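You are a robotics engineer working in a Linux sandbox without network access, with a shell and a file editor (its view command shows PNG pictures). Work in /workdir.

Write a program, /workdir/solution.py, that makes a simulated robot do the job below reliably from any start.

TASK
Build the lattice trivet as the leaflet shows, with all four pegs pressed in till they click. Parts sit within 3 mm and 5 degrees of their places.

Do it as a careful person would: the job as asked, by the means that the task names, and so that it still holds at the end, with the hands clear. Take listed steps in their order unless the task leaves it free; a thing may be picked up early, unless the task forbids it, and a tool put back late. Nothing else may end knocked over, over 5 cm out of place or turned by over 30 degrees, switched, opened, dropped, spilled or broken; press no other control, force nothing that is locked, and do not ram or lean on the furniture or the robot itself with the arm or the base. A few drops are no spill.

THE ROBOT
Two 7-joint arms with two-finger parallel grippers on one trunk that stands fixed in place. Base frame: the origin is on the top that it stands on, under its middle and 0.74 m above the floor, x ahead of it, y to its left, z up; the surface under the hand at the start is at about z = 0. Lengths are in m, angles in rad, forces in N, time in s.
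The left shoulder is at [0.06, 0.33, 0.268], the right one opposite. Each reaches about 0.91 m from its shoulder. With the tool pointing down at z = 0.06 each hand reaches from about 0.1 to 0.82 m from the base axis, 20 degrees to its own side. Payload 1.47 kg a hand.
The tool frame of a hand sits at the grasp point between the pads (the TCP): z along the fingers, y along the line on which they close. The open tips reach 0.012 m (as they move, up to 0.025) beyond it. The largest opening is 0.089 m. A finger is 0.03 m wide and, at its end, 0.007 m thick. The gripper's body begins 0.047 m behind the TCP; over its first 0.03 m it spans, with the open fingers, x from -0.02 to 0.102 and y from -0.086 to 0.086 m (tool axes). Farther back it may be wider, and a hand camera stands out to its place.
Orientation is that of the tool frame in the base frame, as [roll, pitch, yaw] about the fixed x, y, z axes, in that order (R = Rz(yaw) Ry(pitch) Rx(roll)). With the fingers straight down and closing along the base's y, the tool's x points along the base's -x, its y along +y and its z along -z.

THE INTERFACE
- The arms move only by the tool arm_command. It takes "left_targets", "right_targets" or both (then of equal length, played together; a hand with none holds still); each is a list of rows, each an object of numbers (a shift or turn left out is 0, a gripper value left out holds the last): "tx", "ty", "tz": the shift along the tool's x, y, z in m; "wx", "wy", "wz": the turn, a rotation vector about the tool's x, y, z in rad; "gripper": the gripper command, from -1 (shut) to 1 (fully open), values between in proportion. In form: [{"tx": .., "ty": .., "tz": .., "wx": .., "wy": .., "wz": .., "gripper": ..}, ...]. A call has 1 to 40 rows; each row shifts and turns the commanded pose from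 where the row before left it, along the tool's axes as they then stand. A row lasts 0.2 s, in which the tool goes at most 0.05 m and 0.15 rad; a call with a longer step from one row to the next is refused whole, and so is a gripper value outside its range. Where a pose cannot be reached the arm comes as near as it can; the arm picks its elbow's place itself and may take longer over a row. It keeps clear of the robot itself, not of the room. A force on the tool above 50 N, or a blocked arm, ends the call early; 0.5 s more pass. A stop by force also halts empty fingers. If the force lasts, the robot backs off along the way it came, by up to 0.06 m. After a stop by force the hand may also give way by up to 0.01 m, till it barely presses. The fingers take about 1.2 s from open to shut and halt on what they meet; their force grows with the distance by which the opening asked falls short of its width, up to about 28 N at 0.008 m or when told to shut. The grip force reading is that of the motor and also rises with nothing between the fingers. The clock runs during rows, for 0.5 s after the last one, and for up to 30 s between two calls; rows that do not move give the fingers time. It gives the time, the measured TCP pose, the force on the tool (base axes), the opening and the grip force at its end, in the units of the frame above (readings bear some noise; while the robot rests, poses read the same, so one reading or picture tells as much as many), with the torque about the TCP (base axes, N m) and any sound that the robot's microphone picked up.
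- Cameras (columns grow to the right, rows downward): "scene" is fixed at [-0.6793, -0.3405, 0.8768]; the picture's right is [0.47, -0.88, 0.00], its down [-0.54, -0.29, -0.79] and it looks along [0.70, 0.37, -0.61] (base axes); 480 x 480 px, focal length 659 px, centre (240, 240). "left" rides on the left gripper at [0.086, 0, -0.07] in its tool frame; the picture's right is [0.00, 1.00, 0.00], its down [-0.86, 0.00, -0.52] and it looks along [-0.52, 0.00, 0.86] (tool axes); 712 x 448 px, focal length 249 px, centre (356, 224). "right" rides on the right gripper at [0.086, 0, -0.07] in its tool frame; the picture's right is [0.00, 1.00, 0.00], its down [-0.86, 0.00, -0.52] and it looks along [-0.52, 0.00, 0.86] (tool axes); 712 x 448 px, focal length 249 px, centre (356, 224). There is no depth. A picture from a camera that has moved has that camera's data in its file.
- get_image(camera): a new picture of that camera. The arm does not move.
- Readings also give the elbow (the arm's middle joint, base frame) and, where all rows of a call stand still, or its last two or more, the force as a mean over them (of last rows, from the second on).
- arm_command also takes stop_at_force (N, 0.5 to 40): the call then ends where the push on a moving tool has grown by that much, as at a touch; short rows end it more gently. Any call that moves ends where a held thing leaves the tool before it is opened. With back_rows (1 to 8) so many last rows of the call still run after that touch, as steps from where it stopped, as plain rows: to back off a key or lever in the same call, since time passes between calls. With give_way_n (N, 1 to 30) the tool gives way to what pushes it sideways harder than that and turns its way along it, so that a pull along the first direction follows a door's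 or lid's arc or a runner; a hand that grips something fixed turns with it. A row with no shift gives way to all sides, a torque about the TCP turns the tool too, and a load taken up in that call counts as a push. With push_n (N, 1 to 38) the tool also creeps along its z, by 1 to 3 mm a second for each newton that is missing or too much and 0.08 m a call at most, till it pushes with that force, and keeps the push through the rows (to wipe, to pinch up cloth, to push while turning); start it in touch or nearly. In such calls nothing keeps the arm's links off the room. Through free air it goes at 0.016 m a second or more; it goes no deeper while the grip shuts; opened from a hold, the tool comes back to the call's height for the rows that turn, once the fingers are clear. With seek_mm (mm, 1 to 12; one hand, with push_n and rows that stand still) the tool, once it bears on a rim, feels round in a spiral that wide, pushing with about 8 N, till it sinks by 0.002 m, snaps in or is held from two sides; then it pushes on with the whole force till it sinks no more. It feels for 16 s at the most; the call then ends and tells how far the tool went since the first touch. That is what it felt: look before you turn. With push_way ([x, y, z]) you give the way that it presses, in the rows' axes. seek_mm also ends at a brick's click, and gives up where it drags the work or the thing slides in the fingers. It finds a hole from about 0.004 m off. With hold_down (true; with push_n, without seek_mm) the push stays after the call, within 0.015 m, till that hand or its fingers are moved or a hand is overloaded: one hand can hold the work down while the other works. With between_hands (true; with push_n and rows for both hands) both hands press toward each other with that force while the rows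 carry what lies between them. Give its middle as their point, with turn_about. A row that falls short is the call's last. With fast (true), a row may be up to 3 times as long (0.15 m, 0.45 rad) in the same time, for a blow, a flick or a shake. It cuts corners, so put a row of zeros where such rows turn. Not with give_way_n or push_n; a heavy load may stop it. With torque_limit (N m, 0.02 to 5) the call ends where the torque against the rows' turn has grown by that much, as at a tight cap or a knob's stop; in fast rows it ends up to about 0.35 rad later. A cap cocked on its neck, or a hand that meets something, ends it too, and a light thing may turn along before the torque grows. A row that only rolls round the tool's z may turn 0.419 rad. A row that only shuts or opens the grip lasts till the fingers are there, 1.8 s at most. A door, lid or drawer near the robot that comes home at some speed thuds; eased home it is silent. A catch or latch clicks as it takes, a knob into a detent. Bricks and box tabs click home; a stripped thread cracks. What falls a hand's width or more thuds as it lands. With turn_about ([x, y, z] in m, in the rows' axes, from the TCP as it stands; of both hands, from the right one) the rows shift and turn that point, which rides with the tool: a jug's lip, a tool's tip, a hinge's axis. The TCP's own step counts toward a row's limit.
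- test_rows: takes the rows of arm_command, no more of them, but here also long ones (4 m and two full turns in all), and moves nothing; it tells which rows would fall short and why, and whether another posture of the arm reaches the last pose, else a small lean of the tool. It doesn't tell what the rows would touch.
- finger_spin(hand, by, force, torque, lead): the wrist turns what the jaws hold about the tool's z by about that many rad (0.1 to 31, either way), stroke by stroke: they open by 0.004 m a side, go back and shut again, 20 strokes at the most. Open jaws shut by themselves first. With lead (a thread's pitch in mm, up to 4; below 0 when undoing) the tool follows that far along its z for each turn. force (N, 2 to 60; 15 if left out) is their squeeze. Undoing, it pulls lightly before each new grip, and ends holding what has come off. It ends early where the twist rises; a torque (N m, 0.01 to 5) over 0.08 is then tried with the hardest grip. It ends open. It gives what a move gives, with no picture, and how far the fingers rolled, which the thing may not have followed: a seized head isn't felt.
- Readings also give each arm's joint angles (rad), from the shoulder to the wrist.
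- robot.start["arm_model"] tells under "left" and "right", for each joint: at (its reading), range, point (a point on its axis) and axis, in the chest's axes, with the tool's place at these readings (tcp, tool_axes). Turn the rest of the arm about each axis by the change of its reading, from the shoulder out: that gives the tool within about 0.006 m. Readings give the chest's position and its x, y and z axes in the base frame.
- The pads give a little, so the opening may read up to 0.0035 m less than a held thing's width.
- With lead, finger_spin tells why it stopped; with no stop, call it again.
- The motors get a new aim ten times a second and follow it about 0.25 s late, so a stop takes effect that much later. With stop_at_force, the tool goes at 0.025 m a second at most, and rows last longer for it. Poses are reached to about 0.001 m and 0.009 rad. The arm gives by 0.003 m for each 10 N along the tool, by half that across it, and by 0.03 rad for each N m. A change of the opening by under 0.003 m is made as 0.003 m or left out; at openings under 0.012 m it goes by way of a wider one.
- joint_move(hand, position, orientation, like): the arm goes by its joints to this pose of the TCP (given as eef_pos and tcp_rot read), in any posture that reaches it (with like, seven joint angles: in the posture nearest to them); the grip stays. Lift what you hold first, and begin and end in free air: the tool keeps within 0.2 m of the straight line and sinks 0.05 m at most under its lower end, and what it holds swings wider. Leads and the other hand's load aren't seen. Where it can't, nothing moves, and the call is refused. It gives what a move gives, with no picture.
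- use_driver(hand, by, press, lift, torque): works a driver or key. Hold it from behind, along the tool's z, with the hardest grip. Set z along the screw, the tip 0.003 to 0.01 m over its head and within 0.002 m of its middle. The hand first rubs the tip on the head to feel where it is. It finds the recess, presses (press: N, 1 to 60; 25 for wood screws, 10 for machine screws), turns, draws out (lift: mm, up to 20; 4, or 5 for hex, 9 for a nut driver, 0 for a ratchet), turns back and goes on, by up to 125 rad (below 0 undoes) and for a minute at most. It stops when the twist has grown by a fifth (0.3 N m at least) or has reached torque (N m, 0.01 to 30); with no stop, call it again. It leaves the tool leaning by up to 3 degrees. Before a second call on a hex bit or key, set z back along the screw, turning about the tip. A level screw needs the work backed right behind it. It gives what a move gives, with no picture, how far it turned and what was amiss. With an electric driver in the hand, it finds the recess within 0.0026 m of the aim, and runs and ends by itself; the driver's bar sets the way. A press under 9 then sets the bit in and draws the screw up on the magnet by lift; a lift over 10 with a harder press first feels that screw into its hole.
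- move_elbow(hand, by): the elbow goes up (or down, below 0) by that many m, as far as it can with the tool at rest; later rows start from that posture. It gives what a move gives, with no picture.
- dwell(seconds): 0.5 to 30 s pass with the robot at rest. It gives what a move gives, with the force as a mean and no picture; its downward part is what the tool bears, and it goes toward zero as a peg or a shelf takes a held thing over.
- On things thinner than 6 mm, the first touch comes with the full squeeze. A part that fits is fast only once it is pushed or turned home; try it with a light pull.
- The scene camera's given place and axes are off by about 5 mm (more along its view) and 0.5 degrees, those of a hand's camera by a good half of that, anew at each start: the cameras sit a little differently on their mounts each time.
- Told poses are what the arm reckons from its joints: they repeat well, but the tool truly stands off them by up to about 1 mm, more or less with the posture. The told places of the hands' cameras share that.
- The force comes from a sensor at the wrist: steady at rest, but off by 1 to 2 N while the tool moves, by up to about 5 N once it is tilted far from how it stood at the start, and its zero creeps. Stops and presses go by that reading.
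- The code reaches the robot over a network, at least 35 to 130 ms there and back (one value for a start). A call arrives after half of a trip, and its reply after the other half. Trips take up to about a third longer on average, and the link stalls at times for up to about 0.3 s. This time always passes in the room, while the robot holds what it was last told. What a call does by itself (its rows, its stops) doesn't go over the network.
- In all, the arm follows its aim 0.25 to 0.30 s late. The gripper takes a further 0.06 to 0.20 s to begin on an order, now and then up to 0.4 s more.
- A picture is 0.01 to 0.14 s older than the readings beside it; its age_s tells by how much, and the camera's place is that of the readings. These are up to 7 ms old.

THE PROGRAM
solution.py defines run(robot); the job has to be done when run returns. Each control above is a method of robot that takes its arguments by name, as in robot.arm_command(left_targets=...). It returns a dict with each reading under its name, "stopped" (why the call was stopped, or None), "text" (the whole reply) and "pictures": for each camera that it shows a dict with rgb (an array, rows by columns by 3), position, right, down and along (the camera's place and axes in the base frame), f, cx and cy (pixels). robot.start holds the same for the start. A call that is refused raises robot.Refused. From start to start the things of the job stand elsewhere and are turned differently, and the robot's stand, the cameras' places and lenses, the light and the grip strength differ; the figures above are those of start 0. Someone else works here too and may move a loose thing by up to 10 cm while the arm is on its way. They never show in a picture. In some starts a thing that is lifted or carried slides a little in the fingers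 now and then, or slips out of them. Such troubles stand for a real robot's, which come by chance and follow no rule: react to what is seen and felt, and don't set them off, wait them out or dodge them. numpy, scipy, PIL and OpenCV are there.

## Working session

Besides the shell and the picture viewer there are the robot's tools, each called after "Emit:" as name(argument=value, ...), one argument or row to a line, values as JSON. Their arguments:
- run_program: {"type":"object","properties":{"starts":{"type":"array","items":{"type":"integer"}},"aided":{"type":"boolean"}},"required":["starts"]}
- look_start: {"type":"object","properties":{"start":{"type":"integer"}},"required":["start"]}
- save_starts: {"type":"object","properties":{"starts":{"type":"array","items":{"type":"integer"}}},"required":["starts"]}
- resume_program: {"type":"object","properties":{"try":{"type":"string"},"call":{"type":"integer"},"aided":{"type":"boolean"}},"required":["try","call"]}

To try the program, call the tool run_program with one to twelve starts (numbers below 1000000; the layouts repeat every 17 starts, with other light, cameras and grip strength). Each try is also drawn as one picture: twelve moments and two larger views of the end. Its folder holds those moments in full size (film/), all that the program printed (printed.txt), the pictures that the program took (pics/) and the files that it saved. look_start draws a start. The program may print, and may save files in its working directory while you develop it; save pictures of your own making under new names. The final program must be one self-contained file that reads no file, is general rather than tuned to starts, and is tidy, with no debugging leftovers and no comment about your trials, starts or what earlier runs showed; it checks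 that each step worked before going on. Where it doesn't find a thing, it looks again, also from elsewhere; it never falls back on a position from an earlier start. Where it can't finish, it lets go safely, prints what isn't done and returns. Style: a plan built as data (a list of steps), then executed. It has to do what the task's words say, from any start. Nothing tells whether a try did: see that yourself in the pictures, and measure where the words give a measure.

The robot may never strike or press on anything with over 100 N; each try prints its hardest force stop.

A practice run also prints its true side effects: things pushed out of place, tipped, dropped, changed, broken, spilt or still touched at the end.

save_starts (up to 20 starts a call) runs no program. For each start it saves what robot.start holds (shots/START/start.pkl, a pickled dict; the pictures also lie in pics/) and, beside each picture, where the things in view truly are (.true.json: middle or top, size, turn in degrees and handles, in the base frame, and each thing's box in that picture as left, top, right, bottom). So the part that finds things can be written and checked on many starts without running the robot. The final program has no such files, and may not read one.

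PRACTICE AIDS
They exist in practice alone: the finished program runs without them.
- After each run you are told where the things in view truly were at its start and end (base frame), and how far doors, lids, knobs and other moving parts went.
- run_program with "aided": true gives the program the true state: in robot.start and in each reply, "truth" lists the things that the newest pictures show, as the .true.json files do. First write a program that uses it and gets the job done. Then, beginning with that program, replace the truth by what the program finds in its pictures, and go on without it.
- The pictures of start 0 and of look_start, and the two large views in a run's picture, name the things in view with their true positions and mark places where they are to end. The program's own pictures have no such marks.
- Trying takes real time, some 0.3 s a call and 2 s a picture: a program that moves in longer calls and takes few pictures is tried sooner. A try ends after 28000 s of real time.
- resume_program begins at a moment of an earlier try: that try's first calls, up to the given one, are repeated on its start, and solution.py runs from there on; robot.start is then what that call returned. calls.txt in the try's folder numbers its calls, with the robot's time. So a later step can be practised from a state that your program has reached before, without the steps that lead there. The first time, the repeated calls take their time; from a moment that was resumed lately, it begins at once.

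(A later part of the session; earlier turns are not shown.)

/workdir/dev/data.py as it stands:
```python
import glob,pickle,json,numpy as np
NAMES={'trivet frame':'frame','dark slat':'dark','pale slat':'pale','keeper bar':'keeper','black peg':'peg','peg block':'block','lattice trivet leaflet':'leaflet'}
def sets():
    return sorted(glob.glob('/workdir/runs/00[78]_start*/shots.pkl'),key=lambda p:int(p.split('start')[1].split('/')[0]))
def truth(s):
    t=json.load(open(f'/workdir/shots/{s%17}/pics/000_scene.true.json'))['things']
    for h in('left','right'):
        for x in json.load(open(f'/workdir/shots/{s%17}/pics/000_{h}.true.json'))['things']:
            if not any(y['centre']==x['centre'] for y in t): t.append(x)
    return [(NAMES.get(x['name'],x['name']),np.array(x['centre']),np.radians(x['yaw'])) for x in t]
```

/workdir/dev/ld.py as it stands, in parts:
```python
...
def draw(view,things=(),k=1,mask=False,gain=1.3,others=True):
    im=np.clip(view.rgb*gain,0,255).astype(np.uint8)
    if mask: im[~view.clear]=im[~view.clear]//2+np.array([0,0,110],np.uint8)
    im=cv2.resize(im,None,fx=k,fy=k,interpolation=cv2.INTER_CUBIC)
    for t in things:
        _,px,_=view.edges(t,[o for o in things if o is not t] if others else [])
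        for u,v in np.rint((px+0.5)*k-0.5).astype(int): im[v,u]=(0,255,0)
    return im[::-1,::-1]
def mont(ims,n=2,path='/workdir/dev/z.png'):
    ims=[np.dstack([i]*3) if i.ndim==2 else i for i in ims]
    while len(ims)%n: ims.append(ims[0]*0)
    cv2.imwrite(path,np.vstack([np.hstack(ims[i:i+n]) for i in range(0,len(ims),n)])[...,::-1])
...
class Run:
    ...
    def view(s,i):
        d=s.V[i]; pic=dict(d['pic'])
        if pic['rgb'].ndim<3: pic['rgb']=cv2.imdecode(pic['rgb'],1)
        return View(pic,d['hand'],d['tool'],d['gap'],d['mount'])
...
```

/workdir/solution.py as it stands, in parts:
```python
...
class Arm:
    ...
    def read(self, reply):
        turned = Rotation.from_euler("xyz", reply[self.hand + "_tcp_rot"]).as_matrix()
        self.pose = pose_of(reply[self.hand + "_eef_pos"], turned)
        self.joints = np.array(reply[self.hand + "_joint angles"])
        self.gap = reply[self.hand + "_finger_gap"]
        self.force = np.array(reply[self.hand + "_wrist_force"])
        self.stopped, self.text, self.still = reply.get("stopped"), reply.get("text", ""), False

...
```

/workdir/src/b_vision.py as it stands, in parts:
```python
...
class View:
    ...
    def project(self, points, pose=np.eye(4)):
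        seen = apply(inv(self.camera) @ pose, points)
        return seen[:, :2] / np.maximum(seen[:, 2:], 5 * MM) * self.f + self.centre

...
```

Emit:
run_program(
  starts=[117,118,119,120,121,122],
  aided=true,
)

```text
start 117: the program ran to its end; ended at 1774 s after 1191 calls; force stops 0; side effects: none; picture: runs/052_start117/film.png
truly, at the start (base frame, m): trivet frame middle [0.301, 0.094, 0.013], turned -123.0 degrees; dark slat middle [0.429, 0.17, 0.01], turned -38.0 degrees; pale slat middle [0.193, -0.017, 0.01], turned -32.0 degrees; dark slat middle [0.42, 0.239, 0.01], turned -42.0 degrees; pale slat middle [0.144, -0.05, 0.01], turned -42.0 degrees; dark slat middle [0.473, 0.268, 0.01], turned -41.0 degrees; pale slat middle [0.152, -0.126, 0.01], turned -41.0 degrees; dark slat middle [0.498, 0.293, 0.01], turned -46.0 degrees; pale slat middle [0.088, -0.122, 0.01], turned -48.0 degrees; keeper bar middle [0.548, 0.355, 0.005], turned -12.0 degrees; keeper bar middle [0.044, -0.156, 0.005], turned -48.0 degrees; black peg middle [0.407, -0.014, 0.019], turned -135.0 degrees; black peg middle [0.372, -0.049, 0.019], turned -135.0 degrees; black peg middle [0.336, -0.084, 0.019], turned -135.0 degrees; black peg middle [0.301, -0.119, 0.019], turned -135.0 degrees; lattice trivet leaflet middle [0.57, -0.048, 0.133], turned -136.0 degrees
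truly, at the end (base frame, m): trivet frame middle [0.302, 0.089, 0.013], turned -122.0 degrees; dark slat middle [0.261, 0.114, 0.016], turned -122.0 degrees; pale slat middle [0.328, 0.13, 0.016], turned -32.0 degrees; dark slat middle [0.288, 0.097, 0.016], turned -122.0 degrees; pale slat middle [0.311, 0.103, 0.016], turned -32.0 degrees; dark slat middle [0.316, 0.08, 0.016], turned -122.0 degrees; pale slat middle [0.293, 0.076, 0.016], turned -32.0 degrees; dark slat middle [0.343, 0.064, 0.016], turned -122.0 degrees; pale slat middle [0.277, 0.048, 0.016], turned -32.0 degrees; keeper bar middle [0.229, 0.135, 0.021], turned -122.0 degrees; keeper bar middle [0.376, 0.044, 0.021], turned 58.0 degrees; black peg middle [0.33, -0.03, 0.021], turned -31.0 degrees; black peg middle [0.421, 0.116, 0.021], turned -167.0 degrees; black peg middle [0.184, 0.061, 0.021], turned 148.0 degrees; black peg middle [0.275, 0.207, 0.021], turned 148.0 degrees; peg block middle [0.354, -0.066, 0.009], turned -135.0 degrees
lay keeper 2: the left arm stopped (left hand): the held thing left the tool; the commanded pose is now the measured one
start peg 4: chaos
clear up: the part is not where it was
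clear up: the part is not where it was
clear up: the part is not where it was
clear up: the left arm stopped in row 6 (left hand): the held thing left the tool; the commanded pose is now the measured one
The trivet is built; 4 of its 4 pegs were heard to click.
real 2299 views 193 MB 434 cpu 435

start 118: the program ran to its end; ended at 2588 s after 1544 calls; force stops 0; side effects: none; picture: runs/052_start118/film.png
truly, at the start (base frame, m): trivet frame middle [0.291, 0.133, 0.013], turned -142.0 degrees; dark slat middle [0.451, 0.2, 0.01], turned -36.0 degrees; pale slat middle [0.209, 0.022, 0.01], turned -41.0 degrees; dark slat middle [0.498, 0.235, 0.01], turned -52.0 degrees; pale slat middle [0.188, -0.028, 0.01], turned -41.0 degrees; dark slat middle [0.533, 0.259, 0.01], turned -50.0 degrees; pale slat middle [0.139, -0.032, 0.01], turned -48.0 degrees; dark slat middle [0.563, 0.33, 0.01], turned -34.0 degrees; pale slat middle [0.14, -0.081, 0.01], turned -41.0 degrees; keeper bar middle [0.55, 0.436, 0.005], turned -40.0 degrees; keeper bar middle [0.176, -0.179, 0.005], turned -41.0 degrees; black peg middle [0.411, 0.024, 0.019], turned -127.0 degrees; black peg middle [0.38, -0.016, 0.019], turned -127.0 degrees; black peg middle [0.35, -0.056, 0.019], turned -127.0 degrees; black peg middle [0.32, -0.096, 0.019], turned -127.0 degrees; lattice trivet leaflet middle [0.606, -0.024, 0.133], turned -136.0 degrees
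truly, at the end (base frame, m): trivet frame middle [0.294, 0.132, 0.013], turned -142.0 degrees; dark slat middle [0.265, 0.17, 0.016], turned -142.0 degrees; pale slat middle [0.332, 0.161, 0.016], turned -53.0 degrees; dark slat middle [0.284, 0.145, 0.016], turned -142.0 degrees; pale slat middle [0.306, 0.142, 0.016], turned -52.0 degrees; dark slat middle [0.303, 0.119, 0.016], turned 38.0 degrees; pale slat middle [0.256, 0.103, 0.016], turned -52.0 degrees; dark slat middle [0.323, 0.094, 0.016], turned -142.0 degrees; pale slat middle [0.281, 0.122, 0.016], turned -53.0 degrees; keeper bar middle [0.346, 0.064, 0.021], turned 38.0 degrees; keeper bar middle [0.242, 0.201, 0.021], turned -143.0 degrees; black peg middle [0.173, 0.148, 0.027], turned -98.0 degrees; black peg middle [0.31, 0.253, 0.027], turned -98.0 degrees; black peg middle [0.415, 0.116, 0.028], turned -142.0 degrees; peg block middle [0.365, -0.036, 0.009], turned -127.0 degrees
start peg 1: chaos
start peg 4: no hand can carry the part
start peg 4: no hand can carry the part
start peg 4: no hand can carry the part
start peg 4: no hand can carry the part
Not done: start peg 4, press in peg 1, press in peg 2, press in peg 3, press in peg 4, check the trivet, stand back
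real 3000 views 329 MB 514 cpu 800

start 119: the program ran to its end; ended at 1156 s after 963 calls; force stops 0; side effects: none; picture: runs/052_start119/film.png
truly, at the start (base frame, m): trivet frame middle [0.303, 0.162, 0.013], turned -138.0 degrees; dark slat middle [0.516, 0.17, 0.01], turned -47.0 degrees; pale slat middle [0.271, -0.001, 0.01], turned -49.0 degrees; dark slat middle [0.486, 0.256, 0.01], turned -50.0 degrees; pale slat middle [0.138, 0.049, 0.01], turned -45.0 degrees; dark slat middle [0.518, 0.296, 0.01], turned -47.0 degrees; pale slat middle [0.244, -0.115, 0.01], turned -37.0 degrees; dark slat middle [0.503, 0.383, 0.01], turned -54.0 degrees; pale slat middle [0.18, -0.13, 0.01], turned -33.0 degrees; keeper bar middle [0.54, 0.444, 0.005], turned -44.0 degrees; keeper bar middle [0.081, -0.166, 0.005], turned -68.0 degrees; black peg middle [0.46, 0.095, 0.019], turned -142.0 degrees; black peg middle [0.421, 0.065, 0.019], turned -142.0 degrees; black peg middle [0.382, 0.034, 0.019], turned -142.0 degrees; black peg middle [0.342, 0.003, 0.019], turned -142.0 degrees; lattice trivet leaflet middle [0.553, -0.078, 0.133], turned -135.0 degrees
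truly, at the end (base frame, m): trivet frame middle [0.309, 0.162, 0.013], turned -137.0 degrees; dark slat middle [0.342, 0.127, 0.016], turned -137.0 degrees; pale slat middle [0.274, 0.13, 0.016], turned -47.0 degrees; dark slat middle [0.32, 0.151, 0.016], turned 42.0 degrees; pale slat middle [0.321, 0.173, 0.016], turned -48.0 degrees; dark slat middle [0.299, 0.174, 0.016], turned 42.0 degrees; pale slat middle [0.297, 0.151, 0.016], turned -48.0 degrees; dark slat middle [0.277, 0.197, 0.016], turned -138.0 degrees; pale slat middle [0.344, 0.195, 0.016], turned -48.0 degrees; keeper bar middle [0.368, 0.099, 0.021], turned 43.0 degrees; keeper bar middle [0.252, 0.225, 0.021], turned 43.0 degrees; black peg middle [0.304, 0.04, 0.021], turned -138.0 degrees; black peg middle [0.431, 0.157, 0.021], turned -138.0 degrees; black peg middle [0.188, 0.167, 0.021], turned -93.0 degrees; black peg middle [0.315, 0.283, 0.021], turned -93.0 degrees; lattice trivet leaflet middle [0.553, -0.078, 0.133], turned -135.0 degrees
lay dark slat 2: the part has turned in the fingers
lay dark slat 3: the part has turned in the fingers
The trivet is built; 4 of its 4 pegs were heard to click.
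real 1511 views 125 MB 353 cpu 200

start 120: the program ran to its end; ended at 1447 s after 1135 calls; force stops 0; side effects: none; picture: runs/052_start120/film.png
truly, at the start (base frame, m): trivet frame middle [0.267, 0.173, 0.013], turned -147.0 degrees; dark slat middle [0.304, 0.328, 0.01], turned -47.0 degrees; pale slat middle [0.181, 0.056, 0.01], turned -42.0 degrees; dark slat middle [0.491, 0.228, 0.01], turned -60.0 degrees; pale slat middle [0.236, -0.053, 0.01], turned -47.0 degrees; dark slat middle [0.476, 0.334, 0.01], turned -45.0 degrees; pale slat middle [0.083, 0.083, 0.01], turned -34.0 degrees; dark slat middle [0.484, 0.395, 0.01], turned -39.0 degrees; pale slat middle [0.168, -0.095, 0.01], turned -49.0 degrees; keeper bar middle [0.528, 0.45, 0.005], turned -44.0 degrees; keeper bar middle [0.098, -0.144, 0.005], turned -68.0 degrees; black peg middle [0.461, 0.123, 0.019], turned -141.0 degrees; black peg middle [0.421, 0.092, 0.019], turned -141.0 degrees; black peg middle [0.382, 0.06, 0.019], turned -141.0 degrees; black peg middle [0.343, 0.029, 0.019], turned -141.0 degrees; lattice trivet leaflet middle [0.551, -0.005, 0.133], turned -132.0 degrees
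truly, at the end (base frame, m): trivet frame middle [0.279, 0.153, 0.013], turned -139.0 degrees; dark slat middle [0.311, 0.117, 0.016], turned -138.0 degrees; pale slat middle [0.243, 0.121, 0.016], turned -49.0 degrees; dark slat middle [0.29, 0.14, 0.016], turned -138.0 degrees; pale slat middle [0.267, 0.142, 0.016], turned -49.0 degrees; dark slat middle [0.268, 0.165, 0.016], turned 41.0 degrees; pale slat middle [0.315, 0.184, 0.016], turned 131.0 degrees; dark slat middle [0.247, 0.188, 0.016], turned -138.0 degrees; pale slat middle [0.291, 0.163, 0.016], turned -49.0 degrees; keeper bar middle [0.223, 0.217, 0.021], turned -138.0 degrees; keeper bar middle [0.337, 0.088, 0.021], turned 42.0 degrees; black peg middle [0.287, 0.274, 0.021], turned 147.0 degrees; black peg middle [0.158, 0.16, 0.021], turned -94.0 degrees; black peg middle [0.401, 0.145, 0.021], turned 176.0 degrees; black peg middle [0.272, 0.031, 0.021], turned 176.0 degrees; lattice trivet leaflet middle [0.551, -0.005, 0.133], turned -132.0 degrees
start peg 4: chaos
start peg 4: chaos
start peg 4: chaos
The trivet is built; 4 of its 4 pegs were heard to click.
real 1949 views 158 MB 425 cpu 290

start 121: the program ran to its end; ended at 1700 s after 1150 calls; force stops 0; side effects: none; picture: runs/052_start121/film.png
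truly, at the start (base frame, m): trivet frame middle [0.262, 0.12, 0.013], turned -121.0 degrees; dark slat middle [0.442, 0.159, 0.01], turned -56.0 degrees; pale slat middle [0.171, -0.013, 0.01], turned -40.0 degrees; dark slat middle [0.364, 0.31, 0.01], turned -46.0 degrees; pale slat middle [0.14, -0.052, 0.01], turned -49.0 degrees; dark slat middle [0.497, 0.235, 0.01], turned -46.0 degrees; pale slat middle [0.12, -0.096, 0.01], turned -42.0 degrees; dark slat middle [0.415, 0.377, 0.01], turned -50.0 degrees; pale slat middle [0.087, -0.134, 0.01], turned -56.0 degrees; keeper bar middle [0.613, 0.285, 0.005], turned -68.0 degrees; keeper bar middle [-0.01, -0.129, 0.005], turned -57.0 degrees; black peg middle [0.39, -0.033, 0.019], turned -140.0 degrees; black peg middle [0.351, -0.065, 0.019], turned -140.0 degrees; black peg middle [0.313, -0.096, 0.019], turned -140.0 degrees; black peg middle [0.274, -0.128, 0.019], turned -140.0 degrees; lattice trivet leaflet middle [0.529, -0.131, 0.133], turned -133.0 degrees
truly, at the end (base frame, m): trivet frame middle [0.284, 0.109, 0.013], turned -128.0 degrees; dark slat middle [0.323, 0.08, 0.016], turned -128.0 degrees; pale slat middle [0.255, 0.071, 0.016], turned -38.0 degrees; dark slat middle [0.298, 0.1, 0.016], turned -128.0 degrees; pale slat middle [0.275, 0.097, 0.016], turned -38.0 degrees; dark slat middle [0.272, 0.119, 0.016], turned -128.0 degrees; pale slat middle [0.295, 0.122, 0.016], turned -38.0 degrees; dark slat middle [0.247, 0.139, 0.016], turned -128.0 degrees; pale slat middle [0.314, 0.147, 0.016], turned -38.0 degrees; keeper bar middle [0.352, 0.056, 0.021], turned 52.0 degrees; keeper bar middle [0.217, 0.162, 0.021], turned -128.0 degrees; black peg middle [0.27, 0.23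, 0.021], turned -114.0 degrees; black peg middle [0.164, 0.095, 0.021], turned -127.0 degrees; black peg middle [0.405, 0.124, 0.021], turned -128.0 degrees; black peg middle [0.299, -0.012, 0.021], turned -129.0 degrees; lattice trivet leaflet middle [0.529, -0.131, 0.133], turned -133.0 degrees
lay keeper 2: the right arm stopped (right hand): the held thing left the tool; the commanded pose is now the measured one
start peg 4: chaos
clear up: the part had to be pushed free
clear up: the part had to be pushed free
clear up: the part had to be pushed free
The trivet is built; 4 of its 4 pegs were heard to click.
real 2195 views 174 MB 431 cpu 399

start 122: the program ran to its end; ended at 1915 s after 1376 calls; force stops 0; side effects: none; picture: runs/052_start122/film.png
truly, at the start (base frame, m): trivet frame middle [0.257, 0.103, 0.013], turned -146.0 degrees; dark slat middle [0.406, 0.184, 0.01], turned -31.0 degrees; pale slat middle [0.196, -0.041, 0.01], turned -46.0 degrees; dark slat middle [0.418, 0.261, 0.01], turned -41.0 degrees; pale slat middle [0.159, -0.078, 0.01], turned -45.0 degrees; dark slat middle [0.475, 0.265, 0.01], turned -48.0 degrees; pale slat middle [0.146, -0.12, 0.01], turned -47.0 degrees; dark slat middle [0.521, 0.282, 0.01], turned -42.0 degrees; pale slat middle [0.094, -0.115, 0.01], turned -45.0 degrees; keeper bar middle [0.544, 0.358, 0.005], turned -26.0 degrees; keeper bar middle [0.042, -0.154, 0.005], turned -65.0 degrees; black peg middle [0.473, 0.028, 0.019], turned -144.0 degrees; black peg middle [0.433, -0.001, 0.019], turned -144.0 degrees; black peg middle [0.392, -0.031, 0.019], turned -144.0 degrees; black peg middle [0.352, -0.061, 0.019], turned -144.0 degrees; lattice trivet leaflet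 middle [0.56, -0.083, 0.133], turned -136.0 degrees
truly, at the end (base frame, m): trivet frame middle [0.263, 0.106, 0.013], turned -146.0 degrees; dark slat middle [0.236, 0.146, 0.016], turned 34.0 degrees; pale slat middle [0.302, 0.133, 0.016], turned -56.0 degrees; dark slat middle [0.254, 0.119, 0.016], turned -146.0 degrees; pale slat middle [0.276, 0.115, 0.016], turned -56.0 degrees; dark slat middle [0.272, 0.093, 0.016], turned 34.0 degrees; pale slat middle [0.249, 0.097, 0.016], turned -56.0 degrees; dark slat middle [0.289, 0.066, 0.016], turned -146.0 degrees; pale slat middle [0.223, 0.079, 0.016], turned -56.0 degrees; keeper bar middle [0.214, 0.178, 0.021], turned -146.0 degrees; keeper bar middle [0.31, 0.035, 0.021], turned 34.0 degrees; black peg middle [0.309, -0.012, 0.006], turned 143.0 degrees; black peg middle [0.382, 0.082, 0.027], turned 169.0 degrees; black peg middle [0.143, 0.13, 0.027], turned 109.0 degrees; black peg middle [0.286, 0.225, 0.028], turned -101.0 degrees; lattice trivet leaflet middle [0.56, -0.083, 0.133], turned -136.0 degrees
lay dark slat 4: the left arm stopped in row 3 (left hand): the held thing left the tool; the commanded pose is now the measured one
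start peg 1: chaos
start peg 4: chaos
clear up: the part had to be pushed free
start peg 4: chaos
start peg 4: chaos
start peg 4: chaos
Not done: start peg 4, press in peg 1, press in peg 2, press in peg 3, press in peg 4, check the trivet, stand back
real 2333 views 209 MB 440 cpu 428
```

```bash
cd /workdir; grep -v "jump\|plan\|stray\|in place" runs/052_start118/log.txt | sed -n '/CHAOS peg/,$p' | cut -c1-140 | grep "hunt\|TROUBLE\|CHAOS\|STEP\|found" | head -50
```

```text
[69|544] CHAOS peg 0.9083 -21.74 [303.46 196.57  63.91]
[69|546] TROUBLE chaos 
[69|546] STEP recover0
[81|587] hunt peg 0.4159 0 [296.23 173.87  11.28] 12.74 T[-1. -4.  4.] tilt 180
[84|596] hunt peg 0.2393 0 [296.7  175.73  13.28] 17.92 T[-3. -2.  1.] tilt 180
[84|596] found True {'peg': 1} []
[87|606] found True {'peg': 1} []
[90|616] found True {'peg': 1} []
[93|627] found True {'peg': 1} []
[96|637] found True {'peg': 1} []
[99|646] hunt peg 0.3278 0 [297.5  174.23  12.82] 28.27 T[-2.  3.  2.] tilt 180
[102|655] hunt peg -0.03026 0 [382.48 179.57   8.43] 126.3 T[ 11. -78. -27.] tilt 180
[105|664] hunt peg 0.4269 0 [301.85 179.05  13.68] 166.9 T[ 3. -0. -2.] tilt 180
[108|673] hunt peg 0.3095 0 [296.81 178.98  13.91] 7.32 T[-2. -4.  1.] tilt 180
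[111|683] hunt peg 0.3323 0 [419.47 -81.06  10.07] 29.6 T[-20.  72.  -1.] tilt 0
[114|692] hunt peg 0.2068 0 [60.1   1.84  8.61] 78.86 T[ 25. 234. 179.] tilt 0
[117|701] hunt peg 0.3083 0 [703.05 184.1   12.78] 43.85 T[-118. -293. -105.] tilt 0
[120|711] hunt peg 0.277 0 [280.19 632.44  10.67] 40.88 T[ 204. -365.  183.] tilt 180
[125|739] hunt peg 0.008278 0 [624.97 -80.56  19.85] 34.67 T[176. 107. 120.] tilt 0
[128|755] hunt peg 0.3897 0 [481.13 -73.02   5.11] 36.81 T[ 47. -93.  53.] tilt 0
[131|767] hunt peg 0 0 [712.69 587.65  12.92] 16.22 T[ 372. -435.  110.] tilt 180
[134|778] hunt peg 0.2721 0 [ 65.8  -12.51  13.97] 133.5 T[ 164. -152. -181.] tilt 0
[134|781] STEP clear up1
[134|781] STEP start peg 1
[138|816] STEP start peg 2
[142|851] STEP start peg 3
[146|885] STEP start peg 4
[146|885] TROUBLE no hand can carry the part 
[146|885] STEP recover1
[158|926] hunt peg 0.3418 0 [422.16 131.08  -0.5 ] 70.81 T[-25. -15.  15.] tilt 2
[158|926] found True {'peg': 1} []
[161|935] found True {'peg': 1} []
[164|946] found True {'peg': 1} []
[167|956] found True {'peg': 1} []
[170|967] found True {'peg': 1} []
[173|976] hunt peg 0.3157 0 [300.83 178.91  16.34] 170.7 T[3. 0. 1.] tilt 180
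[176|985] hunt peg 0.2672 0 [438.16 -45.51  14.09] 118.2 T[  35. -129.  -95.] tilt 2
[179|994] hunt peg 0.0808 0 [380.04 200.24   4.51] 71.64 T[ 16. -15.  81.] tilt 180
[183|1013] hunt peg 0.04147 0 [653.6  131.62  24.66] 20.64 T[  11. -239.    8.] tilt 2
[186|1023] hunt peg 0.3604 0 [701.71 187.14  13.51] 22.1 T[-263. -101.  -91.] tilt 2
[189|1032] hunt peg 0.2878 0 [56.33  1.24  4.14] 76.85 T[-37. 176. -58.] tilt 1
[192|1041] hunt peg 0.3751 0 [301.18 179.55  13.95] 165.3 T[ 3. -0. -2.] tilt 180
[195|1056] hunt peg 0.3187 0 [475.27 -75.86  13.34] 43.75 T[ -39. -197.  -17.] tilt 2
[198|1067] hunt peg 0.1711 0 [280.12 632.38  10.73] 40.98 T[ -63. -450.  -49.] tilt 180
[201|1077] hunt peg 0.3707 0 [ 67.88 -15.28  15.12] 128 T[ -39. -188.   31.] tilt 1
[204|1089] hunt peg 0.05062 0 [717.12 576.47  14.69] 34.76 T[ 310. -393.  231.] tilt 2
[205|1095] STEP clear up2
[205|1095] STEP start peg 4
[205|1095] TROUBLE no hand can carry the part 
[205|1095] STEP recover2
```

```bash
cd /workdir/dev; python - <<'EOF'
from ld import *
R=Run('052_start118')
seen={}
for i,d in enumerate(R.V):
    for t in d['truth'] or []:
        if t.get('name')=='black peg' and i>90:
            k=tuple(np.round(np.array(t['centre'])*200).astype(int)*5)+(round(t.get('tilt',0)/10)*10,)
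            seen.setdefault(k,[]).append(i)
for k,v in seen.items(): print(tuple(int(x) for x in k),v[0],v[-1],len(v))
EOF
```

```text
(410, 25, 20, 0) 91 138 43
(380, -15, 20, 0) 91 134 40
(350, -55, 20, 0) 91 142 52
(300, 175, 15, 180) 91 328 238
(380, -15, 65, 0) 135 135 1
(310, 255, 60, 0) 136 136 1
(310, 255, 55, 0) 137 137 1
(410, 25, 75, 0) 139 139 1
(175, 150, 70, 0) 140 140 1
(175, 150, 55, 0) 141 141 1
(350, -55, 75, 0) 143 143 1
(175, 150, 25, 0) 144 328 162
(310, 255, 25, 0) 144 326 155
(415, 120, 70, 0) 144 144 1
(415, 115, 55, 0) 145 145 1
(415, 115, 30, 0) 146 328 183
```

```bash
cd /workdir; for r in $(ls runs | cut -d_ -f1 | sort -u | tail -30); do n=$(ls -d runs/${r}_* | wc -l); echo "$r n=$n: $(cat runs/${r}_*/printed.txt | grep -E 'left the tool|slipped' | cut -d: -f1 | sed 's/ [0-9]$//' | sort | uniq -c | tr -s ' \n' ' ')"; done
```

```text
023 n=1: 
024 n=1: 
025 n=6: 
026 n=1: 
027 n=8:  2 lay dark slat 1 lay keeper 
028 n=10:  1 lay keeper 
029 n=9:  2 lay dark slat 1 lay keeper 
030 n=1: 
031 n=1: 
032 n=8:  4 lay dark slat 
033 n=1: 
034 n=1: 
035 n=9: 
036 n=1: 
037 n=1: 
038 n=1: 
039 n=8:  1 lay keeper 
040 n=1: 
041 n=1: 
042 n=1: 
043 n=1: 
044 n=1:  2 start peg 
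045 n=1: 
046 n=1: 
047 n=9:  2 lay dark slat 1 lay keeper 
048 n=8:  2 lay dark slat 1 lay pale slat 
049 n=9:  1 lay dark slat 1 lay keeper 
050 n=8:  1 lay keeper 1 lay pale slat 
051 n=1: 
052 n=6:  1 clear up 1 lay dark slat 2 lay keeper 
```

```bash
cd /workdir/dev; cat > x19.py <<'EOF'
from ld import *
ims=[]
for run,ids in (('052_start118',(79,80,81,82,83,105,106,107)),):
    R=Run(run)
    for i in ids:
        v=R.view(i); t=[t for t in R.V[i]['truth'] if t.get('name')=='black peg' and t.get('tilt',0)>170]
        if not t: continue
        c=v.project(np.array([t[0]['centre']]))[0]; print(i,t[0]['centre'],c,v.camera[:3,3])
        im=np.pad(draw(v,[],5,gain=1.8)[::-1,::-1],((200,200),(200,200),(0,0))); u,w=(c*5).astype(int)+200
        ims.append(im[w-130:w+130,u-130:u+130][::-1,::-1])
mont(ims,4)
EOF
python x19.py
```

```text
79 [0.3, 0.176, 0.015] [363.53 193.44] [0.34 0.28 0.25]
80 [0.3, 0.176, 0.015] [336.47 181.42] [0.23 0.25 0.25]
81 [0.3, 0.176, 0.015] [354.53 205.9 ] [0.38 0.15 0.17]
82 [0.3, 0.176, 0.015] [362.04 205.75] [0.33 0.25 0.17]
83 [0.3, 0.176, 0.015] [364.61 212.04] [0.23 0.22 0.17]
105 [0.3, 0.176, 0.015] [359.5  211.27] [0.27 0.1  0.16]
106 [0.3, 0.176, 0.015] [365.22 215.17] [0.37 0.14 0.16]
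107 [0.3, 0.176, 0.015] [361.58 220.49] [0.35 0.24 0.16]
```

View /workdir/dev/z.png

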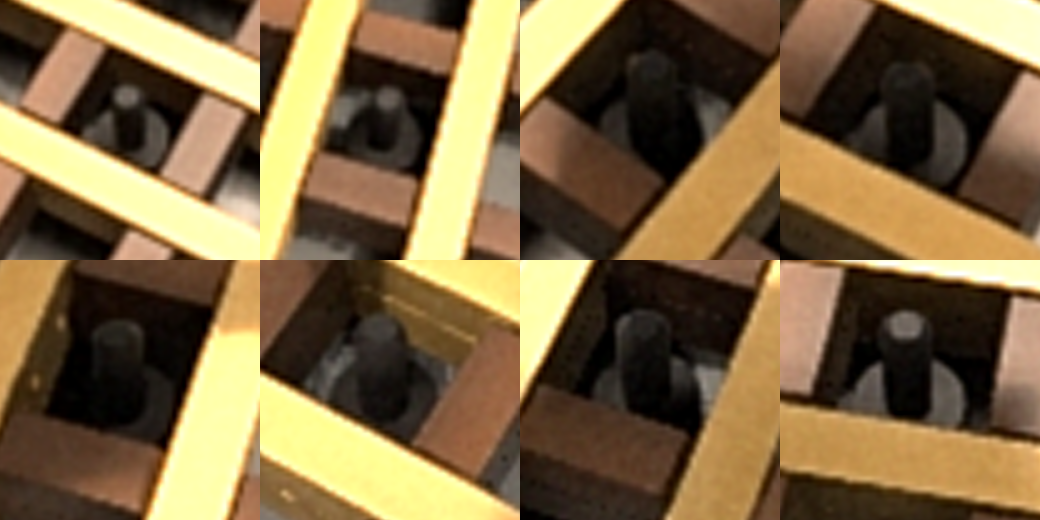

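```bash
cd /workdir; python final.py | tail -5; cmp solution.py old/final_v3.py && echo "is v3"; grep -nE "truth|note\(|dev_|open\(|pickle|CHAOS|traceback" solution.py | head; python -c "import ast;ast.parse(open('solution.py').read())"; md5sum solution.py; sed -n 1,30p solution.py
```

```text
2193 lines
is v3
cdad3b9a1056b68b6f7288a102aa9310  solution.py
"""Builds the lattice trivet: dark slats, pale slats, keeper bars, then four pegs pressed home.

The hand cameras find each part by fitting its outline to their pictures, and the wrist's force guides it in.
PLAN, at the end, lists the steps. A step that fails its check raises Trouble; the robot then puts down what it
holds, takes in the table anew and goes on with the first step that is still open.
"""
import contextlib
import functools
import itertools
import operator
from dataclasses import dataclass, replace

import cv2
import numpy as np
from scipy.optimize import least_squares
from scipy.spatial.transform import Rotation

MM = 1e-3
DEG = np.pi / 180
HANDS = ("left", "right")
inv = np.linalg.inv
first = operator.itemgetter(0)


# ---------------------------------------------------------------- poses (4 x 4 matrices)

def pose_of(place=(0, 0, 0), axes=np.eye(3)):
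    pose = np.eye(4)
    pose[:3, :3], pose[:3, 3] = axes, place
    return pose
```

Emit:
run_program(
  starts=[123,124,125,126,127,128,129,130,131],
  aided=false,
)

```text
start 123: the program ran to its end; ended at 1021 s after 829 calls; force stops 0; side effects: none; picture: runs/053_start123/film.png
truly, at the start (base frame, m): trivet frame middle [0.275, 0.1, 0.013], turned -118.0 degrees; dark slat middle [0.392, 0.219, 0.01], turned -51.0 degrees; pale slat middle [0.176, -0.009, 0.01], turned -43.0 degrees; dark slat middle [0.434, 0.25, 0.01], turned -47.0 degrees; pale slat middle [0.188, -0.088, 0.01], turned -36.0 degrees; dark slat middle [0.438, 0.298, 0.01], turned -52.0 degrees; pale slat middle [0.121, -0.094, 0.01], turned -40.0 degrees; dark slat middle [0.464, 0.335, 0.01], turned -49.0 degrees; pale slat middle [0.108, -0.13, 0.01], turned -45.0 degrees; keeper bar middle [0.589, 0.332, 0.005], turned -67.0 degrees; keeper bar middle [0.098, -0.218, 0.005], turned -68.0 degrees; black peg middle [0.493, 0.089, 0.019], turned -135.0 degrees; black peg middle [0.457, 0.054, 0.019], turned -135.0 degrees; black peg middle [0.421, 0.018, 0.019], turned -135.0 degrees; black peg middle [0.386, -0.017, 0.019], turned -135.0 degrees; lattice trivet leaflet middle [0.558, -0.06, 0.133], turned -133.0 degrees
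truly, at the end (base frame, m): trivet frame middle [0.275, 0.092, 0.013], turned -117.0 degrees; dark slat middle [0.232, 0.114, 0.016], turned -117.0 degrees; pale slat middle [0.296, 0.135, 0.016], turned -27.0 degrees; dark slat middle [0.26, 0.1, 0.016], turned -117.0 degrees; pale slat middle [0.282, 0.107, 0.016], turned -27.0 degrees; dark slat middle [0.289, 0.086, 0.016], turned 63.0 degrees; pale slat middle [0.267, 0.078, 0.016], turned -27.0 degrees; dark slat middle [0.318, 0.071, 0.016], turned -117.0 degrees; pale slat middle [0.253, 0.05, 0.016], turned -27.0 degrees; keeper bar middle [0.198, 0.132, 0.021], turned 63.0 degrees; keeper bar middle [0.352, 0.054, 0.021], turned 63.0 degrees; black peg middle [0.39, 0.13, 0.021], turned -162.0 degrees; black peg middle [0.312, -0.023, 0.021], turned -162.0 degrees; black peg middle [0.237, 0.208, 0.021], turned -117.0 degrees; black peg middle [0.159, 0.055, 0.021], turned -118.0 degrees; lattice trivet leaflet middle [0.558, -0.06, 0.133], turned -133.0 degrees
lay dark slat 3: the part has slipped out
lay dark slat 3: the left arm stopped in row 1 (left hand): the held thing left the tool; the commanded pose is now the measured one
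The trivet is built; 4 of its 4 pegs were heard to click.

start 124: the program ran to its end; ended at 897 s after 754 calls; force stops 0; side effects: none; picture: runs/053_start124/film.png
truly, at the start (base frame, m): trivet frame middle [0.314, 0.167, 0.013], turned -125.0 degrees; dark slat middle [0.438, 0.237, 0.01], turned -45.0 degrees; pale slat middle [0.206, 0.035, 0.01], turned -44.0 degrees; dark slat middle [0.412, 0.321, 0.01], turned -49.0 degrees; pale slat middle [0.198, -0.038, 0.01], turned -50.0 degrees; dark slat middle [0.463, 0.338, 0.01], turned -52.0 degrees; pale slat middle [0.202, -0.111, 0.01], turned -44.0 degrees; dark slat middle [0.523, 0.335, 0.01], turned -49.0 degrees; pale slat middle [0.129, -0.08, 0.01], turned -45.0 degrees; keeper bar middle [0.547, 0.398, 0.005], turned -50.0 degrees; keeper bar middle [0.098, -0.153, 0.005], turned -21.0 degrees; black peg middle [0.475, 0.051, 0.019], turned -146.0 degrees; black peg middle [0.434, 0.023, 0.019], turned -146.0 degrees; black peg middle [0.393, -0.006, 0.019], turned -146.0 degrees; black peg middle [0.352, -0.034, 0.019], turned -146.0 degrees; lattice trivet leaflet middle [0.551, -0.083, 0.133], turned -136.0 degrees
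truly, at the end (base frame, m): trivet frame middle [0.316, 0.16, 0.013], turned -126.0 degrees; dark slat middle [0.355, 0.132, 0.016], turned -126.0 degrees; pale slat middle [0.288, 0.122, 0.016], turned -36.0 degrees; dark slat middle [0.329, 0.151, 0.016], turned 54.0 degrees; pale slat middle [0.307, 0.148, 0.016], turned -36.0 degrees; dark slat middle [0.303, 0.17, 0.016], turned -126.0 degrees; pale slat middle [0.325, 0.174, 0.016], turned -36.0 degrees; dark slat middle [0.277, 0.189, 0.016], turned -126.0 degrees; pale slat middle [0.344, 0.199, 0.016], turned -36.0 degrees; keeper bar middle [0.385, 0.11, 0.021], turned 54.0 degrees; keeper bar middle [0.247, 0.211, 0.021], turned -126.0 degrees; black peg middle [0.297, 0.28, 0.021], turned -171.0 degrees; black peg middle [0.335, 0.04, 0.021], turned -125.0 degrees; black peg middle [0.196, 0.141, 0.021], turned -126.0 degrees; black peg middle [0.436, 0.18, 0.021], turned -125.0 degrees; lattice trivet leaflet middle [0.551, -0.083, 0.133], turned -136.0 degrees
The trivet is built; 4 of its 4 pegs were heard to click.

start 125: the program ran to its end; ended at 1053 s after 876 calls; force stops 0; side effects: none; picture: runs/053_start125/film.png
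truly, at the start (base frame, m): trivet frame middle [0.257, 0.116, 0.013], turned -143.0 degrees; dark slat middle [0.405, 0.176, 0.01], turned -59.0 degrees; pale slat middle [0.162, 0.025, 0.01], turned -48.0 degrees; dark slat middle [0.441, 0.229, 0.01], turned -43.0 degrees; pale slat middle [0.114, -0.013, 0.01], turned -47.0 degrees; dark slat middle [0.533, 0.185, 0.01], turned -42.0 degrees; pale slat middle [0.132, -0.096, 0.01], turned -51.0 degrees; dark slat middle [0.501, 0.28, 0.01], turned -39.0 degrees; pale slat middle [0.093, -0.112, 0.01], turned -49.0 degrees; keeper bar middle [0.503, 0.351, 0.005], turned -52.0 degrees; keeper bar middle [0.08, -0.199, 0.005], turned -67.0 degrees; black peg middle [0.429, 0.011, 0.019], turned -142.0 degrees; black peg middle [0.389, -0.02, 0.019], turned -142.0 degrees; black peg middle [0.35, -0.051, 0.019], turned -142.0 degrees; black peg middle [0.311, -0.081, 0.019], turned -142.0 degrees; lattice trivet leaflet middle [0.496, -0.157, 0.133], turned -138.0 degrees
truly, at the end (base frame, m): trivet frame middle [0.261, 0.115, 0.013], turned -143.0 degrees; dark slat middle [0.232, 0.154, 0.016], turned -143.0 degrees; pale slat middle [0.299, 0.144, 0.016], turned -53.0 degrees; dark slat middle [0.251, 0.128, 0.016], turned -143.0 degrees; pale slat middle [0.222, 0.087, 0.016], turned -53.0 degrees; dark slat middle [0.27, 0.103, 0.016], turned 37.0 degrees; pale slat middle [0.274, 0.125, 0.016], turned -53.0 degrees; dark slat middle [0.29, 0.077, 0.016], turned -143.0 degrees; pale slat middle [0.248, 0.106, 0.016], turned -53.0 degrees; keeper bar middle [0.21, 0.184, 0.021], turned -143.0 degrees; keeper bar middle [0.313, 0.047, 0.021], turned 37.0 degrees; black peg middle [0.278, 0.236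, 0.021], turned -124.0 degrees; black peg middle [0.381, 0.098, 0.021], turned -144.0 degrees; black peg middle [0.14, 0.132, 0.021], turned -97.0 degrees; black peg middle [0.244, -0.005, 0.021], turned -53.0 degrees; lattice trivet leaflet middle [0.496, -0.157, 0.133], turned -138.0 degrees
lay dark slat 2: the part has turned in the fingers
The trivet is built; 4 of its 4 pegs were heard to click.

start 126: the program ran to its end; ended at 893 s after 741 calls; force stops 0; side effects: none; picture: runs/053_start126/film.png
truly, at the start (base frame, m): trivet frame middle [0.32, 0.134, 0.013], turned -141.0 degrees; dark slat middle [0.42, 0.25, 0.01], turned -40.0 degrees; pale slat middle [0.147, 0.072, 0.01], turned -42.0 degrees; dark slat middle [0.455, 0.269, 0.01], turned -46.0 degrees; pale slat middle [0.208, -0.05, 0.01], turned -50.0 degrees; dark slat middle [0.474, 0.311, 0.01], turned -48.0 degrees; pale slat middle [0.15, -0.048, 0.01], turned -45.0 degrees; dark slat middle [0.606, 0.278, 0.01], turned -42.0 degrees; pale slat middle [0.138, -0.109, 0.01], turned -47.0 degrees; keeper bar middle [0.508, 0.462, 0.005], turned -74.0 degrees; keeper bar middle [0.073, -0.156, 0.005], turned -17.0 degrees; black peg middle [0.445, 0.017, 0.019], turned -147.0 degrees; black peg middle [0.403, -0.01, 0.019], turned -147.0 degrees; black peg middle [0.362, -0.038, 0.019], turned -147.0 degrees; black peg middle [0.32, -0.066, 0.019], turned -147.0 degrees; lattice trivet leaflet middle [0.501, -0.144, 0.133], turned -130.0 degrees
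truly, at the end (base frame, m): trivet frame middle [0.324, 0.134, 0.013], turned -141.0 degrees; dark slat middle [0.294, 0.171, 0.016], turned -141.0 degrees; pale slat middle [0.336, 0.144, 0.016], turned -51.0 degrees; dark slat middle [0.314, 0.146, 0.016], turned -141.0 degrees; pale slat middle [0.361, 0.164, 0.016], turned -51.0 degrees; dark slat middle [0.334, 0.121, 0.016], turned 39.0 degrees; pale slat middle [0.311, 0.124, 0.016], turned -51.0 degrees; dark slat middle [0.354, 0.096, 0.016], turned 39.0 degrees; pale slat middle [0.287, 0.104, 0.016], turned -51.0 degrees; keeper bar middle [0.27, 0.201, 0.021], turned -141.0 degrees; keeper bar middle [0.378, 0.068, 0.021], turned -141.0 degrees; black peg middle [0.311, 0.013, 0.021], turned 130.0 degrees; black peg middle [0.203, 0.147, 0.021], turned -96.0 degrees; black peg middle [0.445, 0.121, 0.021], turned -140.0 degrees; black peg middle [0.337, 0.255, 0.021], turned -96.0 degrees; lattice trivet leaflet middle [0.501, -0.144, 0.133], turned -130.0 degrees
The trivet is built; 4 of its 4 pegs were heard to click.

start 127: the program ran to its end; ended at 956 s after 842 calls; force stops 0; side effects: none; picture: runs/053_start127/film.png
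truly, at the start (base frame, m): trivet frame middle [0.27, 0.091, 0.013], turned -122.0 degrees; dark slat middle [0.331, 0.252, 0.01], turned -32.0 degrees; pale slat middle [0.175, -0.018, 0.01], turned -46.0 degrees; dark slat middle [0.405, 0.274, 0.01], turned -48.0 degrees; pale slat middle [0.148, -0.049, 0.01], turned -45.0 degrees; dark slat middle [0.495, 0.253, 0.01], turned -44.0 degrees; pale slat middle [0.115, -0.09, 0.01], turned -44.0 degrees; dark slat middle [0.537, 0.261, 0.01], turned -42.0 degrees; pale slat middle [0.101, -0.161, 0.01], turned -39.0 degrees; keeper bar middle [0.636, 0.249, 0.005], turned -32.0 degrees; keeper bar middle [0.064, -0.218, 0.005], turned -47.0 degrees; black peg middle [0.406, -0.021, 0.019], turned -132.0 degrees; black peg middle [0.372, -0.058, 0.019], turned -132.0 degrees; black peg middle [0.339, -0.095, 0.019], turned -132.0 degrees; black peg middle [0.305, -0.132, 0.019], turned -132.0 degrees; lattice trivet leaflet middle [0.521, -0.15, 0.133], turned -135.0 degrees
truly, at the end (base frame, m): trivet frame middle [0.282, 0.102, 0.013], turned -127.0 degrees; dark slat middle [0.32, 0.073, 0.016], turned -127.0 degrees; pale slat middle [0.253, 0.064, 0.016], turned -37.0 degrees; dark slat middle [0.294, 0.092, 0.016], turned -127.0 degrees; pale slat middle [0.272, 0.089, 0.016], turned -37.0 degrees; dark slat middle [0.269, 0.112, 0.016], turned -127.0 degrees; pale slat middle [0.291, 0.115, 0.016], turned -37.0 degrees; dark slat middle [0.243, 0.131, 0.016], turned -127.0 degrees; pale slat middle [0.31, 0.141, 0.016], turned -37.0 degrees; keeper bar middle [0.35, 0.05, 0.021], turned -127.0 degrees; keeper bar middle [0.213, 0.155, 0.021], turned -127.0 degrees; black peg middle [0.402,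 0.118, 0.021], turned -128.0 degrees; black peg middle [0.298, -0.018, 0.021], turned -130.0 degrees; black peg middle [0.265, 0.223, 0.021], turned 7.0 degrees; lattice trivet leaflet middle [0.521, -0.15, 0.133], turned -135.0 degrees; peg block middle [0.355, -0.077, 0.009], turned -132.0 degrees
calibrate the left hand: the frame is not felt where it is seen
The trivet is built; 4 of its 4 pegs were heard to click.

start 128: the program ran to its end; ended at 854 s after 749 calls; force stops 0; side effects: none; picture: runs/053_start128/film.png
truly, at the start (base frame, m): trivet frame middle [0.263, 0.107, 0.013], turned -127.0 degrees; dark slat middle [0.339, 0.242, 0.01], turned -30.0 degrees; pale slat middle [0.183, -0.014, 0.01], turned -38.0 degrees; dark slat middle [0.485, 0.179, 0.01], turned -39.0 degrees; pale slat middle [0.146, -0.037, 0.01], turned -47.0 degrees; dark slat middle [0.464, 0.256, 0.01], turned -48.0 degrees; pale slat middle [0.121, -0.102, 0.01], turned -44.0 degrees; dark slat middle [0.449, 0.355, 0.01], turned -48.0 degrees; pale slat middle [0.093, -0.125, 0.01], turned -43.0 degrees; keeper bar middle [0.583, 0.341, 0.005], turned -23.0 degrees; keeper bar middle [-0.01, -0.097, 0.005], turned -44.0 degrees; black peg middle [0.391, -0.015, 0.019], turned -137.0 degrees; black peg middle [0.354, -0.049, 0.019], turned -137.0 degrees; black peg middle [0.317, -0.083, 0.019], turned -137.0 degrees; black peg middle [0.281, -0.117, 0.019], turned -137.0 degrees; lattice trivet leaflet middle [0.552, -0.087, 0.133], turned -140.0 degrees
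truly, at the end (base frame, m): trivet frame middle [0.267, 0.106, 0.013], turned -128.0 degrees; dark slat middle [0.305, 0.077, 0.016], turned -128.0 degrees; pale slat middle [0.238, 0.068, 0.016], turned -38.0 degrees; dark slat middle [0.28, 0.096, 0.016], turned -128.0 degrees; pale slat middle [0.258, 0.093, 0.016], turned -38.0 degrees; dark slat middle [0.255, 0.116, 0.016], turned -128.0 degrees; pale slat middle [0.277, 0.119, 0.016], turned -38.0 degrees; dark slat middle [0.23, 0.136, 0.016], turned 52.0 degrees; pale slat middle [0.297, 0.144, 0.016], turned -38.0 degrees; keeper bar middle [0.335, 0.053, 0.021], turned -128.0 degrees; keeper bar middle [0.2, 0.159, 0.021], turned 52.0 degrees; black peg middle [0.147, 0.091, 0.021], turned -83.0 degrees; black peg middle [0.282, -0.015, 0.021], turned -127.0 degrees; black peg middle [0.253, 0.227, 0.021], turned -128.0 degrees; black peg middle [0.388, 0.12, 0.021], turned -128.0 degrees; lattice trivet leaflet middle [0.552, -0.087, 0.133], turned -140.0 degrees
The trivet is built; 4 of its 4 pegs were heard to click.

start 129: the program ran to its end; ended at 928 s after 780 calls; force stops 0; side effects: none; picture: runs/053_start129/film.png
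truly, at the start (base frame, m): trivet frame middle [0.3, 0.1, 0.013], turned -123.0 degrees; dark slat middle [0.403, 0.2, 0.01], turned -44.0 degrees; pale slat middle [0.215, -0.017, 0.01], turned -38.0 degrees; dark slat middle [0.454, 0.211, 0.01], turned -45.0 degrees; pale slat middle [0.147, -0.019, 0.01], turned -47.0 degrees; dark slat middle [0.504, 0.227, 0.01], turned -41.0 degrees; pale slat middle [0.136, -0.077, 0.01], turned -49.0 degrees; dark slat middle [0.555, 0.246, 0.01], turned -37.0 degrees; pale slat middle [0.135, -0.136, 0.01], turned -41.0 degrees; keeper bar middle [0.595, 0.287, 0.005], turned -56.0 degrees; keeper bar middle [0.085, -0.185, 0.005], turned -36.0 degrees; black peg middle [0.475, 0.066, 0.019], turned -136.0 degrees; black peg middle [0.438, 0.032, 0.019], turned -136.0 degrees; black peg middle [0.402, -0.003, 0.019], turned -136.0 degrees; black peg middle [0.366, -0.037, 0.019], turned -136.0 degrees; lattice trivet leaflet middle [0.545, -0.08, 0.133], turned -138.0 degrees
truly, at the end (base frame, m): trivet frame middle [0.304, 0.1, 0.013], turned -123.0 degrees; dark slat middle [0.344, 0.073, 0.016], turned -123.0 degrees; pale slat middle [0.277, 0.06, 0.016], turned -33.0 degrees; dark slat middle [0.317, 0.091, 0.016], turned -123.0 degrees; pale slat middle [0.295, 0.086, 0.016], turned -33.0 degrees; dark slat middle [0.291, 0.109, 0.016], turned -123.0 degrees; pale slat middle [0.313, 0.113, 0.016], turned -33.0 degrees; dark slat middle [0.264, 0.126, 0.016], turned -123.0 degrees; pale slat middle [0.33, 0.14, 0.016], turned -33.0 degrees; keeper bar middle [0.376, 0.052, 0.021], turned -123.0 degrees; keeper bar middle [0.232, 0.147, 0.021], turned 57.0 degrees; black peg middle [0.328, -0.019, 0.021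], turned -124.0 degrees; black peg middle [0.423, 0.124, 0.021], turned -124.0 degrees; black peg middle [0.185, 0.075, 0.021], turned -124.0 degrees; black peg middle [0.279, 0.219, 0.021], turned -124.0 degrees; lattice trivet leaflet middle [0.545, -0.08, 0.133], turned -138.0 degrees
The trivet is built; 4 of its 4 pegs were heard to click.

start 130: the program ran to its end; ended at 908 s after 776 calls; force stops 0; side effects: none; picture: runs/053_start130/film.png
truly, at the start (base frame, m): trivet frame middle [0.301, 0.151, 0.013], turned -136.0 degrees; dark slat middle [0.413, 0.247, 0.01], turned -49.0 degrees; pale slat middle [0.204, 0.056, 0.01], turned -35.0 degrees; dark slat middle [0.393, 0.338, 0.01], turned -49.0 degrees; pale slat middle [0.217, -0.038, 0.01], turned -40.0 degrees; dark slat middle [0.553, 0.213, 0.01], turned -18.0 degrees; pale slat middle [0.177, -0.074, 0.01], turned -42.0 degrees; dark slat middle [0.532, 0.323, 0.01], turned -45.0 degrees; pale slat middle [0.131, -0.07, 0.01], turned -44.0 degrees; keeper bar middle [0.598, 0.356, 0.005], turned -25.0 degrees; keeper bar middle [0.163, -0.166, 0.005], turned -43.0 degrees; black peg middle [0.455, 0.081, 0.019], turned -136.0 degrees; black peg middle [0.42, 0.046, 0.019], turned -136.0 degrees; black peg middle [0.384, 0.011, 0.019], turned -136.0 degrees; black peg middle [0.348, -0.023, 0.019], turned -136.0 degrees; peg block middle [0.402, 0.029, 0.009], turned -136.0 degrees
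truly, at the end (base frame, m): trivet frame middle [0.304, 0.151, 0.013], turned -135.0 degrees; dark slat middle [0.338, 0.116, 0.016], turned -135.0 degrees; pale slat middle [0.27, 0.117, 0.016], turned -45.0 degrees; dark slat middle [0.315, 0.139, 0.016], turned -135.0 degrees; pale slat middle [0.292, 0.139, 0.016], turned -45.0 degrees; dark slat middle [0.292, 0.162, 0.016], turned 45.0 degrees; pale slat middle [0.315, 0.162, 0.016], turned -45.0 degrees; dark slat middle [0.27, 0.185, 0.016], turned -135.0 degrees; pale slat middle [0.338, 0.185, 0.016], turned -45.0 degrees; keeper bar middle [0.244, 0.211, 0.021], turned -135.0 degrees; keeper bar middle [0.365, 0.09, 0.021], turned 45.0 degrees; black peg middle [0.303, 0.029, 0.021], turned -123.0 degrees; black peg middle [0.182, 0.151, 0.021], turned -90.0 degrees; black peg middle [0.304, 0.272, 0.021], turned -90.0 degrees; lattice trivet leaflet middle [0.574, -0.06, 0.133], turned -138.0 degrees
The trivet is built; 4 of its 4 pegs were heard to click.

start 131: the program ran to its end; ended at 1288 s after 1096 calls; force stops 0; side effects: none; picture: runs/053_start131/film.png
truly, at the start (base frame, m): trivet frame middle [0.207, 0.188, 0.013], turned -90.0 degrees; dark slat middle [0.232, 0.355, 0.01], turned -14.0 degrees; pale slat middle [0.201, 0.059, 0.01], turned 3.0 degrees; dark slat middle [0.199, 0.429, 0.01], turned -4.0 degrees; pale slat middle [0.199, 0.02, 0.01], turned -3.0 degrees; dark slat middle [0.175, 0.473, 0.01], turned -4.0 degrees; pale slat middle [0.178, -0.02, 0.01], turned 4.0 degrees; dark slat middle [0.193, 0.503, 0.01], turned 0.0 degrees; pale slat middle [0.168, -0.066, 0.01], turned -2.0 degrees; keeper bar middle [0.125, 0.573, 0.005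], turned -24.0 degrees; keeper bar middle [0.109, -0.153, 0.005], turned -25.0 degrees; black peg middle [0.356, 0.193, 0.019], turned -84.0 degrees; black peg middle [0.361, 0.143, 0.019], turned -84.0 degrees; black peg middle [0.366, 0.094, 0.019], turned -84.0 degrees; black peg middle [0.371, 0.044, 0.019], turned -84.0 degrees; lattice trivet leaflet middle [0.507, 0.225, 0.133], turned -88.0 degrees
truly, at the end (base frame, m): trivet frame middle [0.229, 0.082, 0.013], turned -83.0 degrees; dark slat middle [0.277, 0.087, 0.016], turned 97.0 degrees; pale slat middle [0.224, 0.129, 0.016], turned 7.0 degrees; dark slat middle [0.214, 0.08, 0.016], turned 97.0 degrees; pale slat middle [0.227, 0.097, 0.016], turned -173.0 degrees; dark slat middle [0.182, 0.076, 0.016], turned 97.0 degrees; pale slat middle [0.231, 0.066, 0.016], turned -173.0 degrees; dark slat middle [0.245, 0.083, 0.016], turned -83.0 degrees; pale slat middle [0.235, 0.034, 0.016], turned 7.0 degrees; keeper bar middle [0.144, 0.071, 0.021], turned 97.0 degrees; keeper bar middle [0.315, 0.092, 0.021], turned -83.0 degrees; black peg middle [0.325, 0.006, 0.021], turned -38.0 degrees; black peg middle [0.134, 0.157, 0.021], turned -83.0 degrees; black peg middle [0.305, 0.177, 0.021], turned 6.0 degrees; black peg middle [0.154, -0.014, 0.021], turned 52.0 degrees
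lay dark slat 4: the left arm cannot make room
The trivet is built; 4 of its 4 pegs were heard to click.
```

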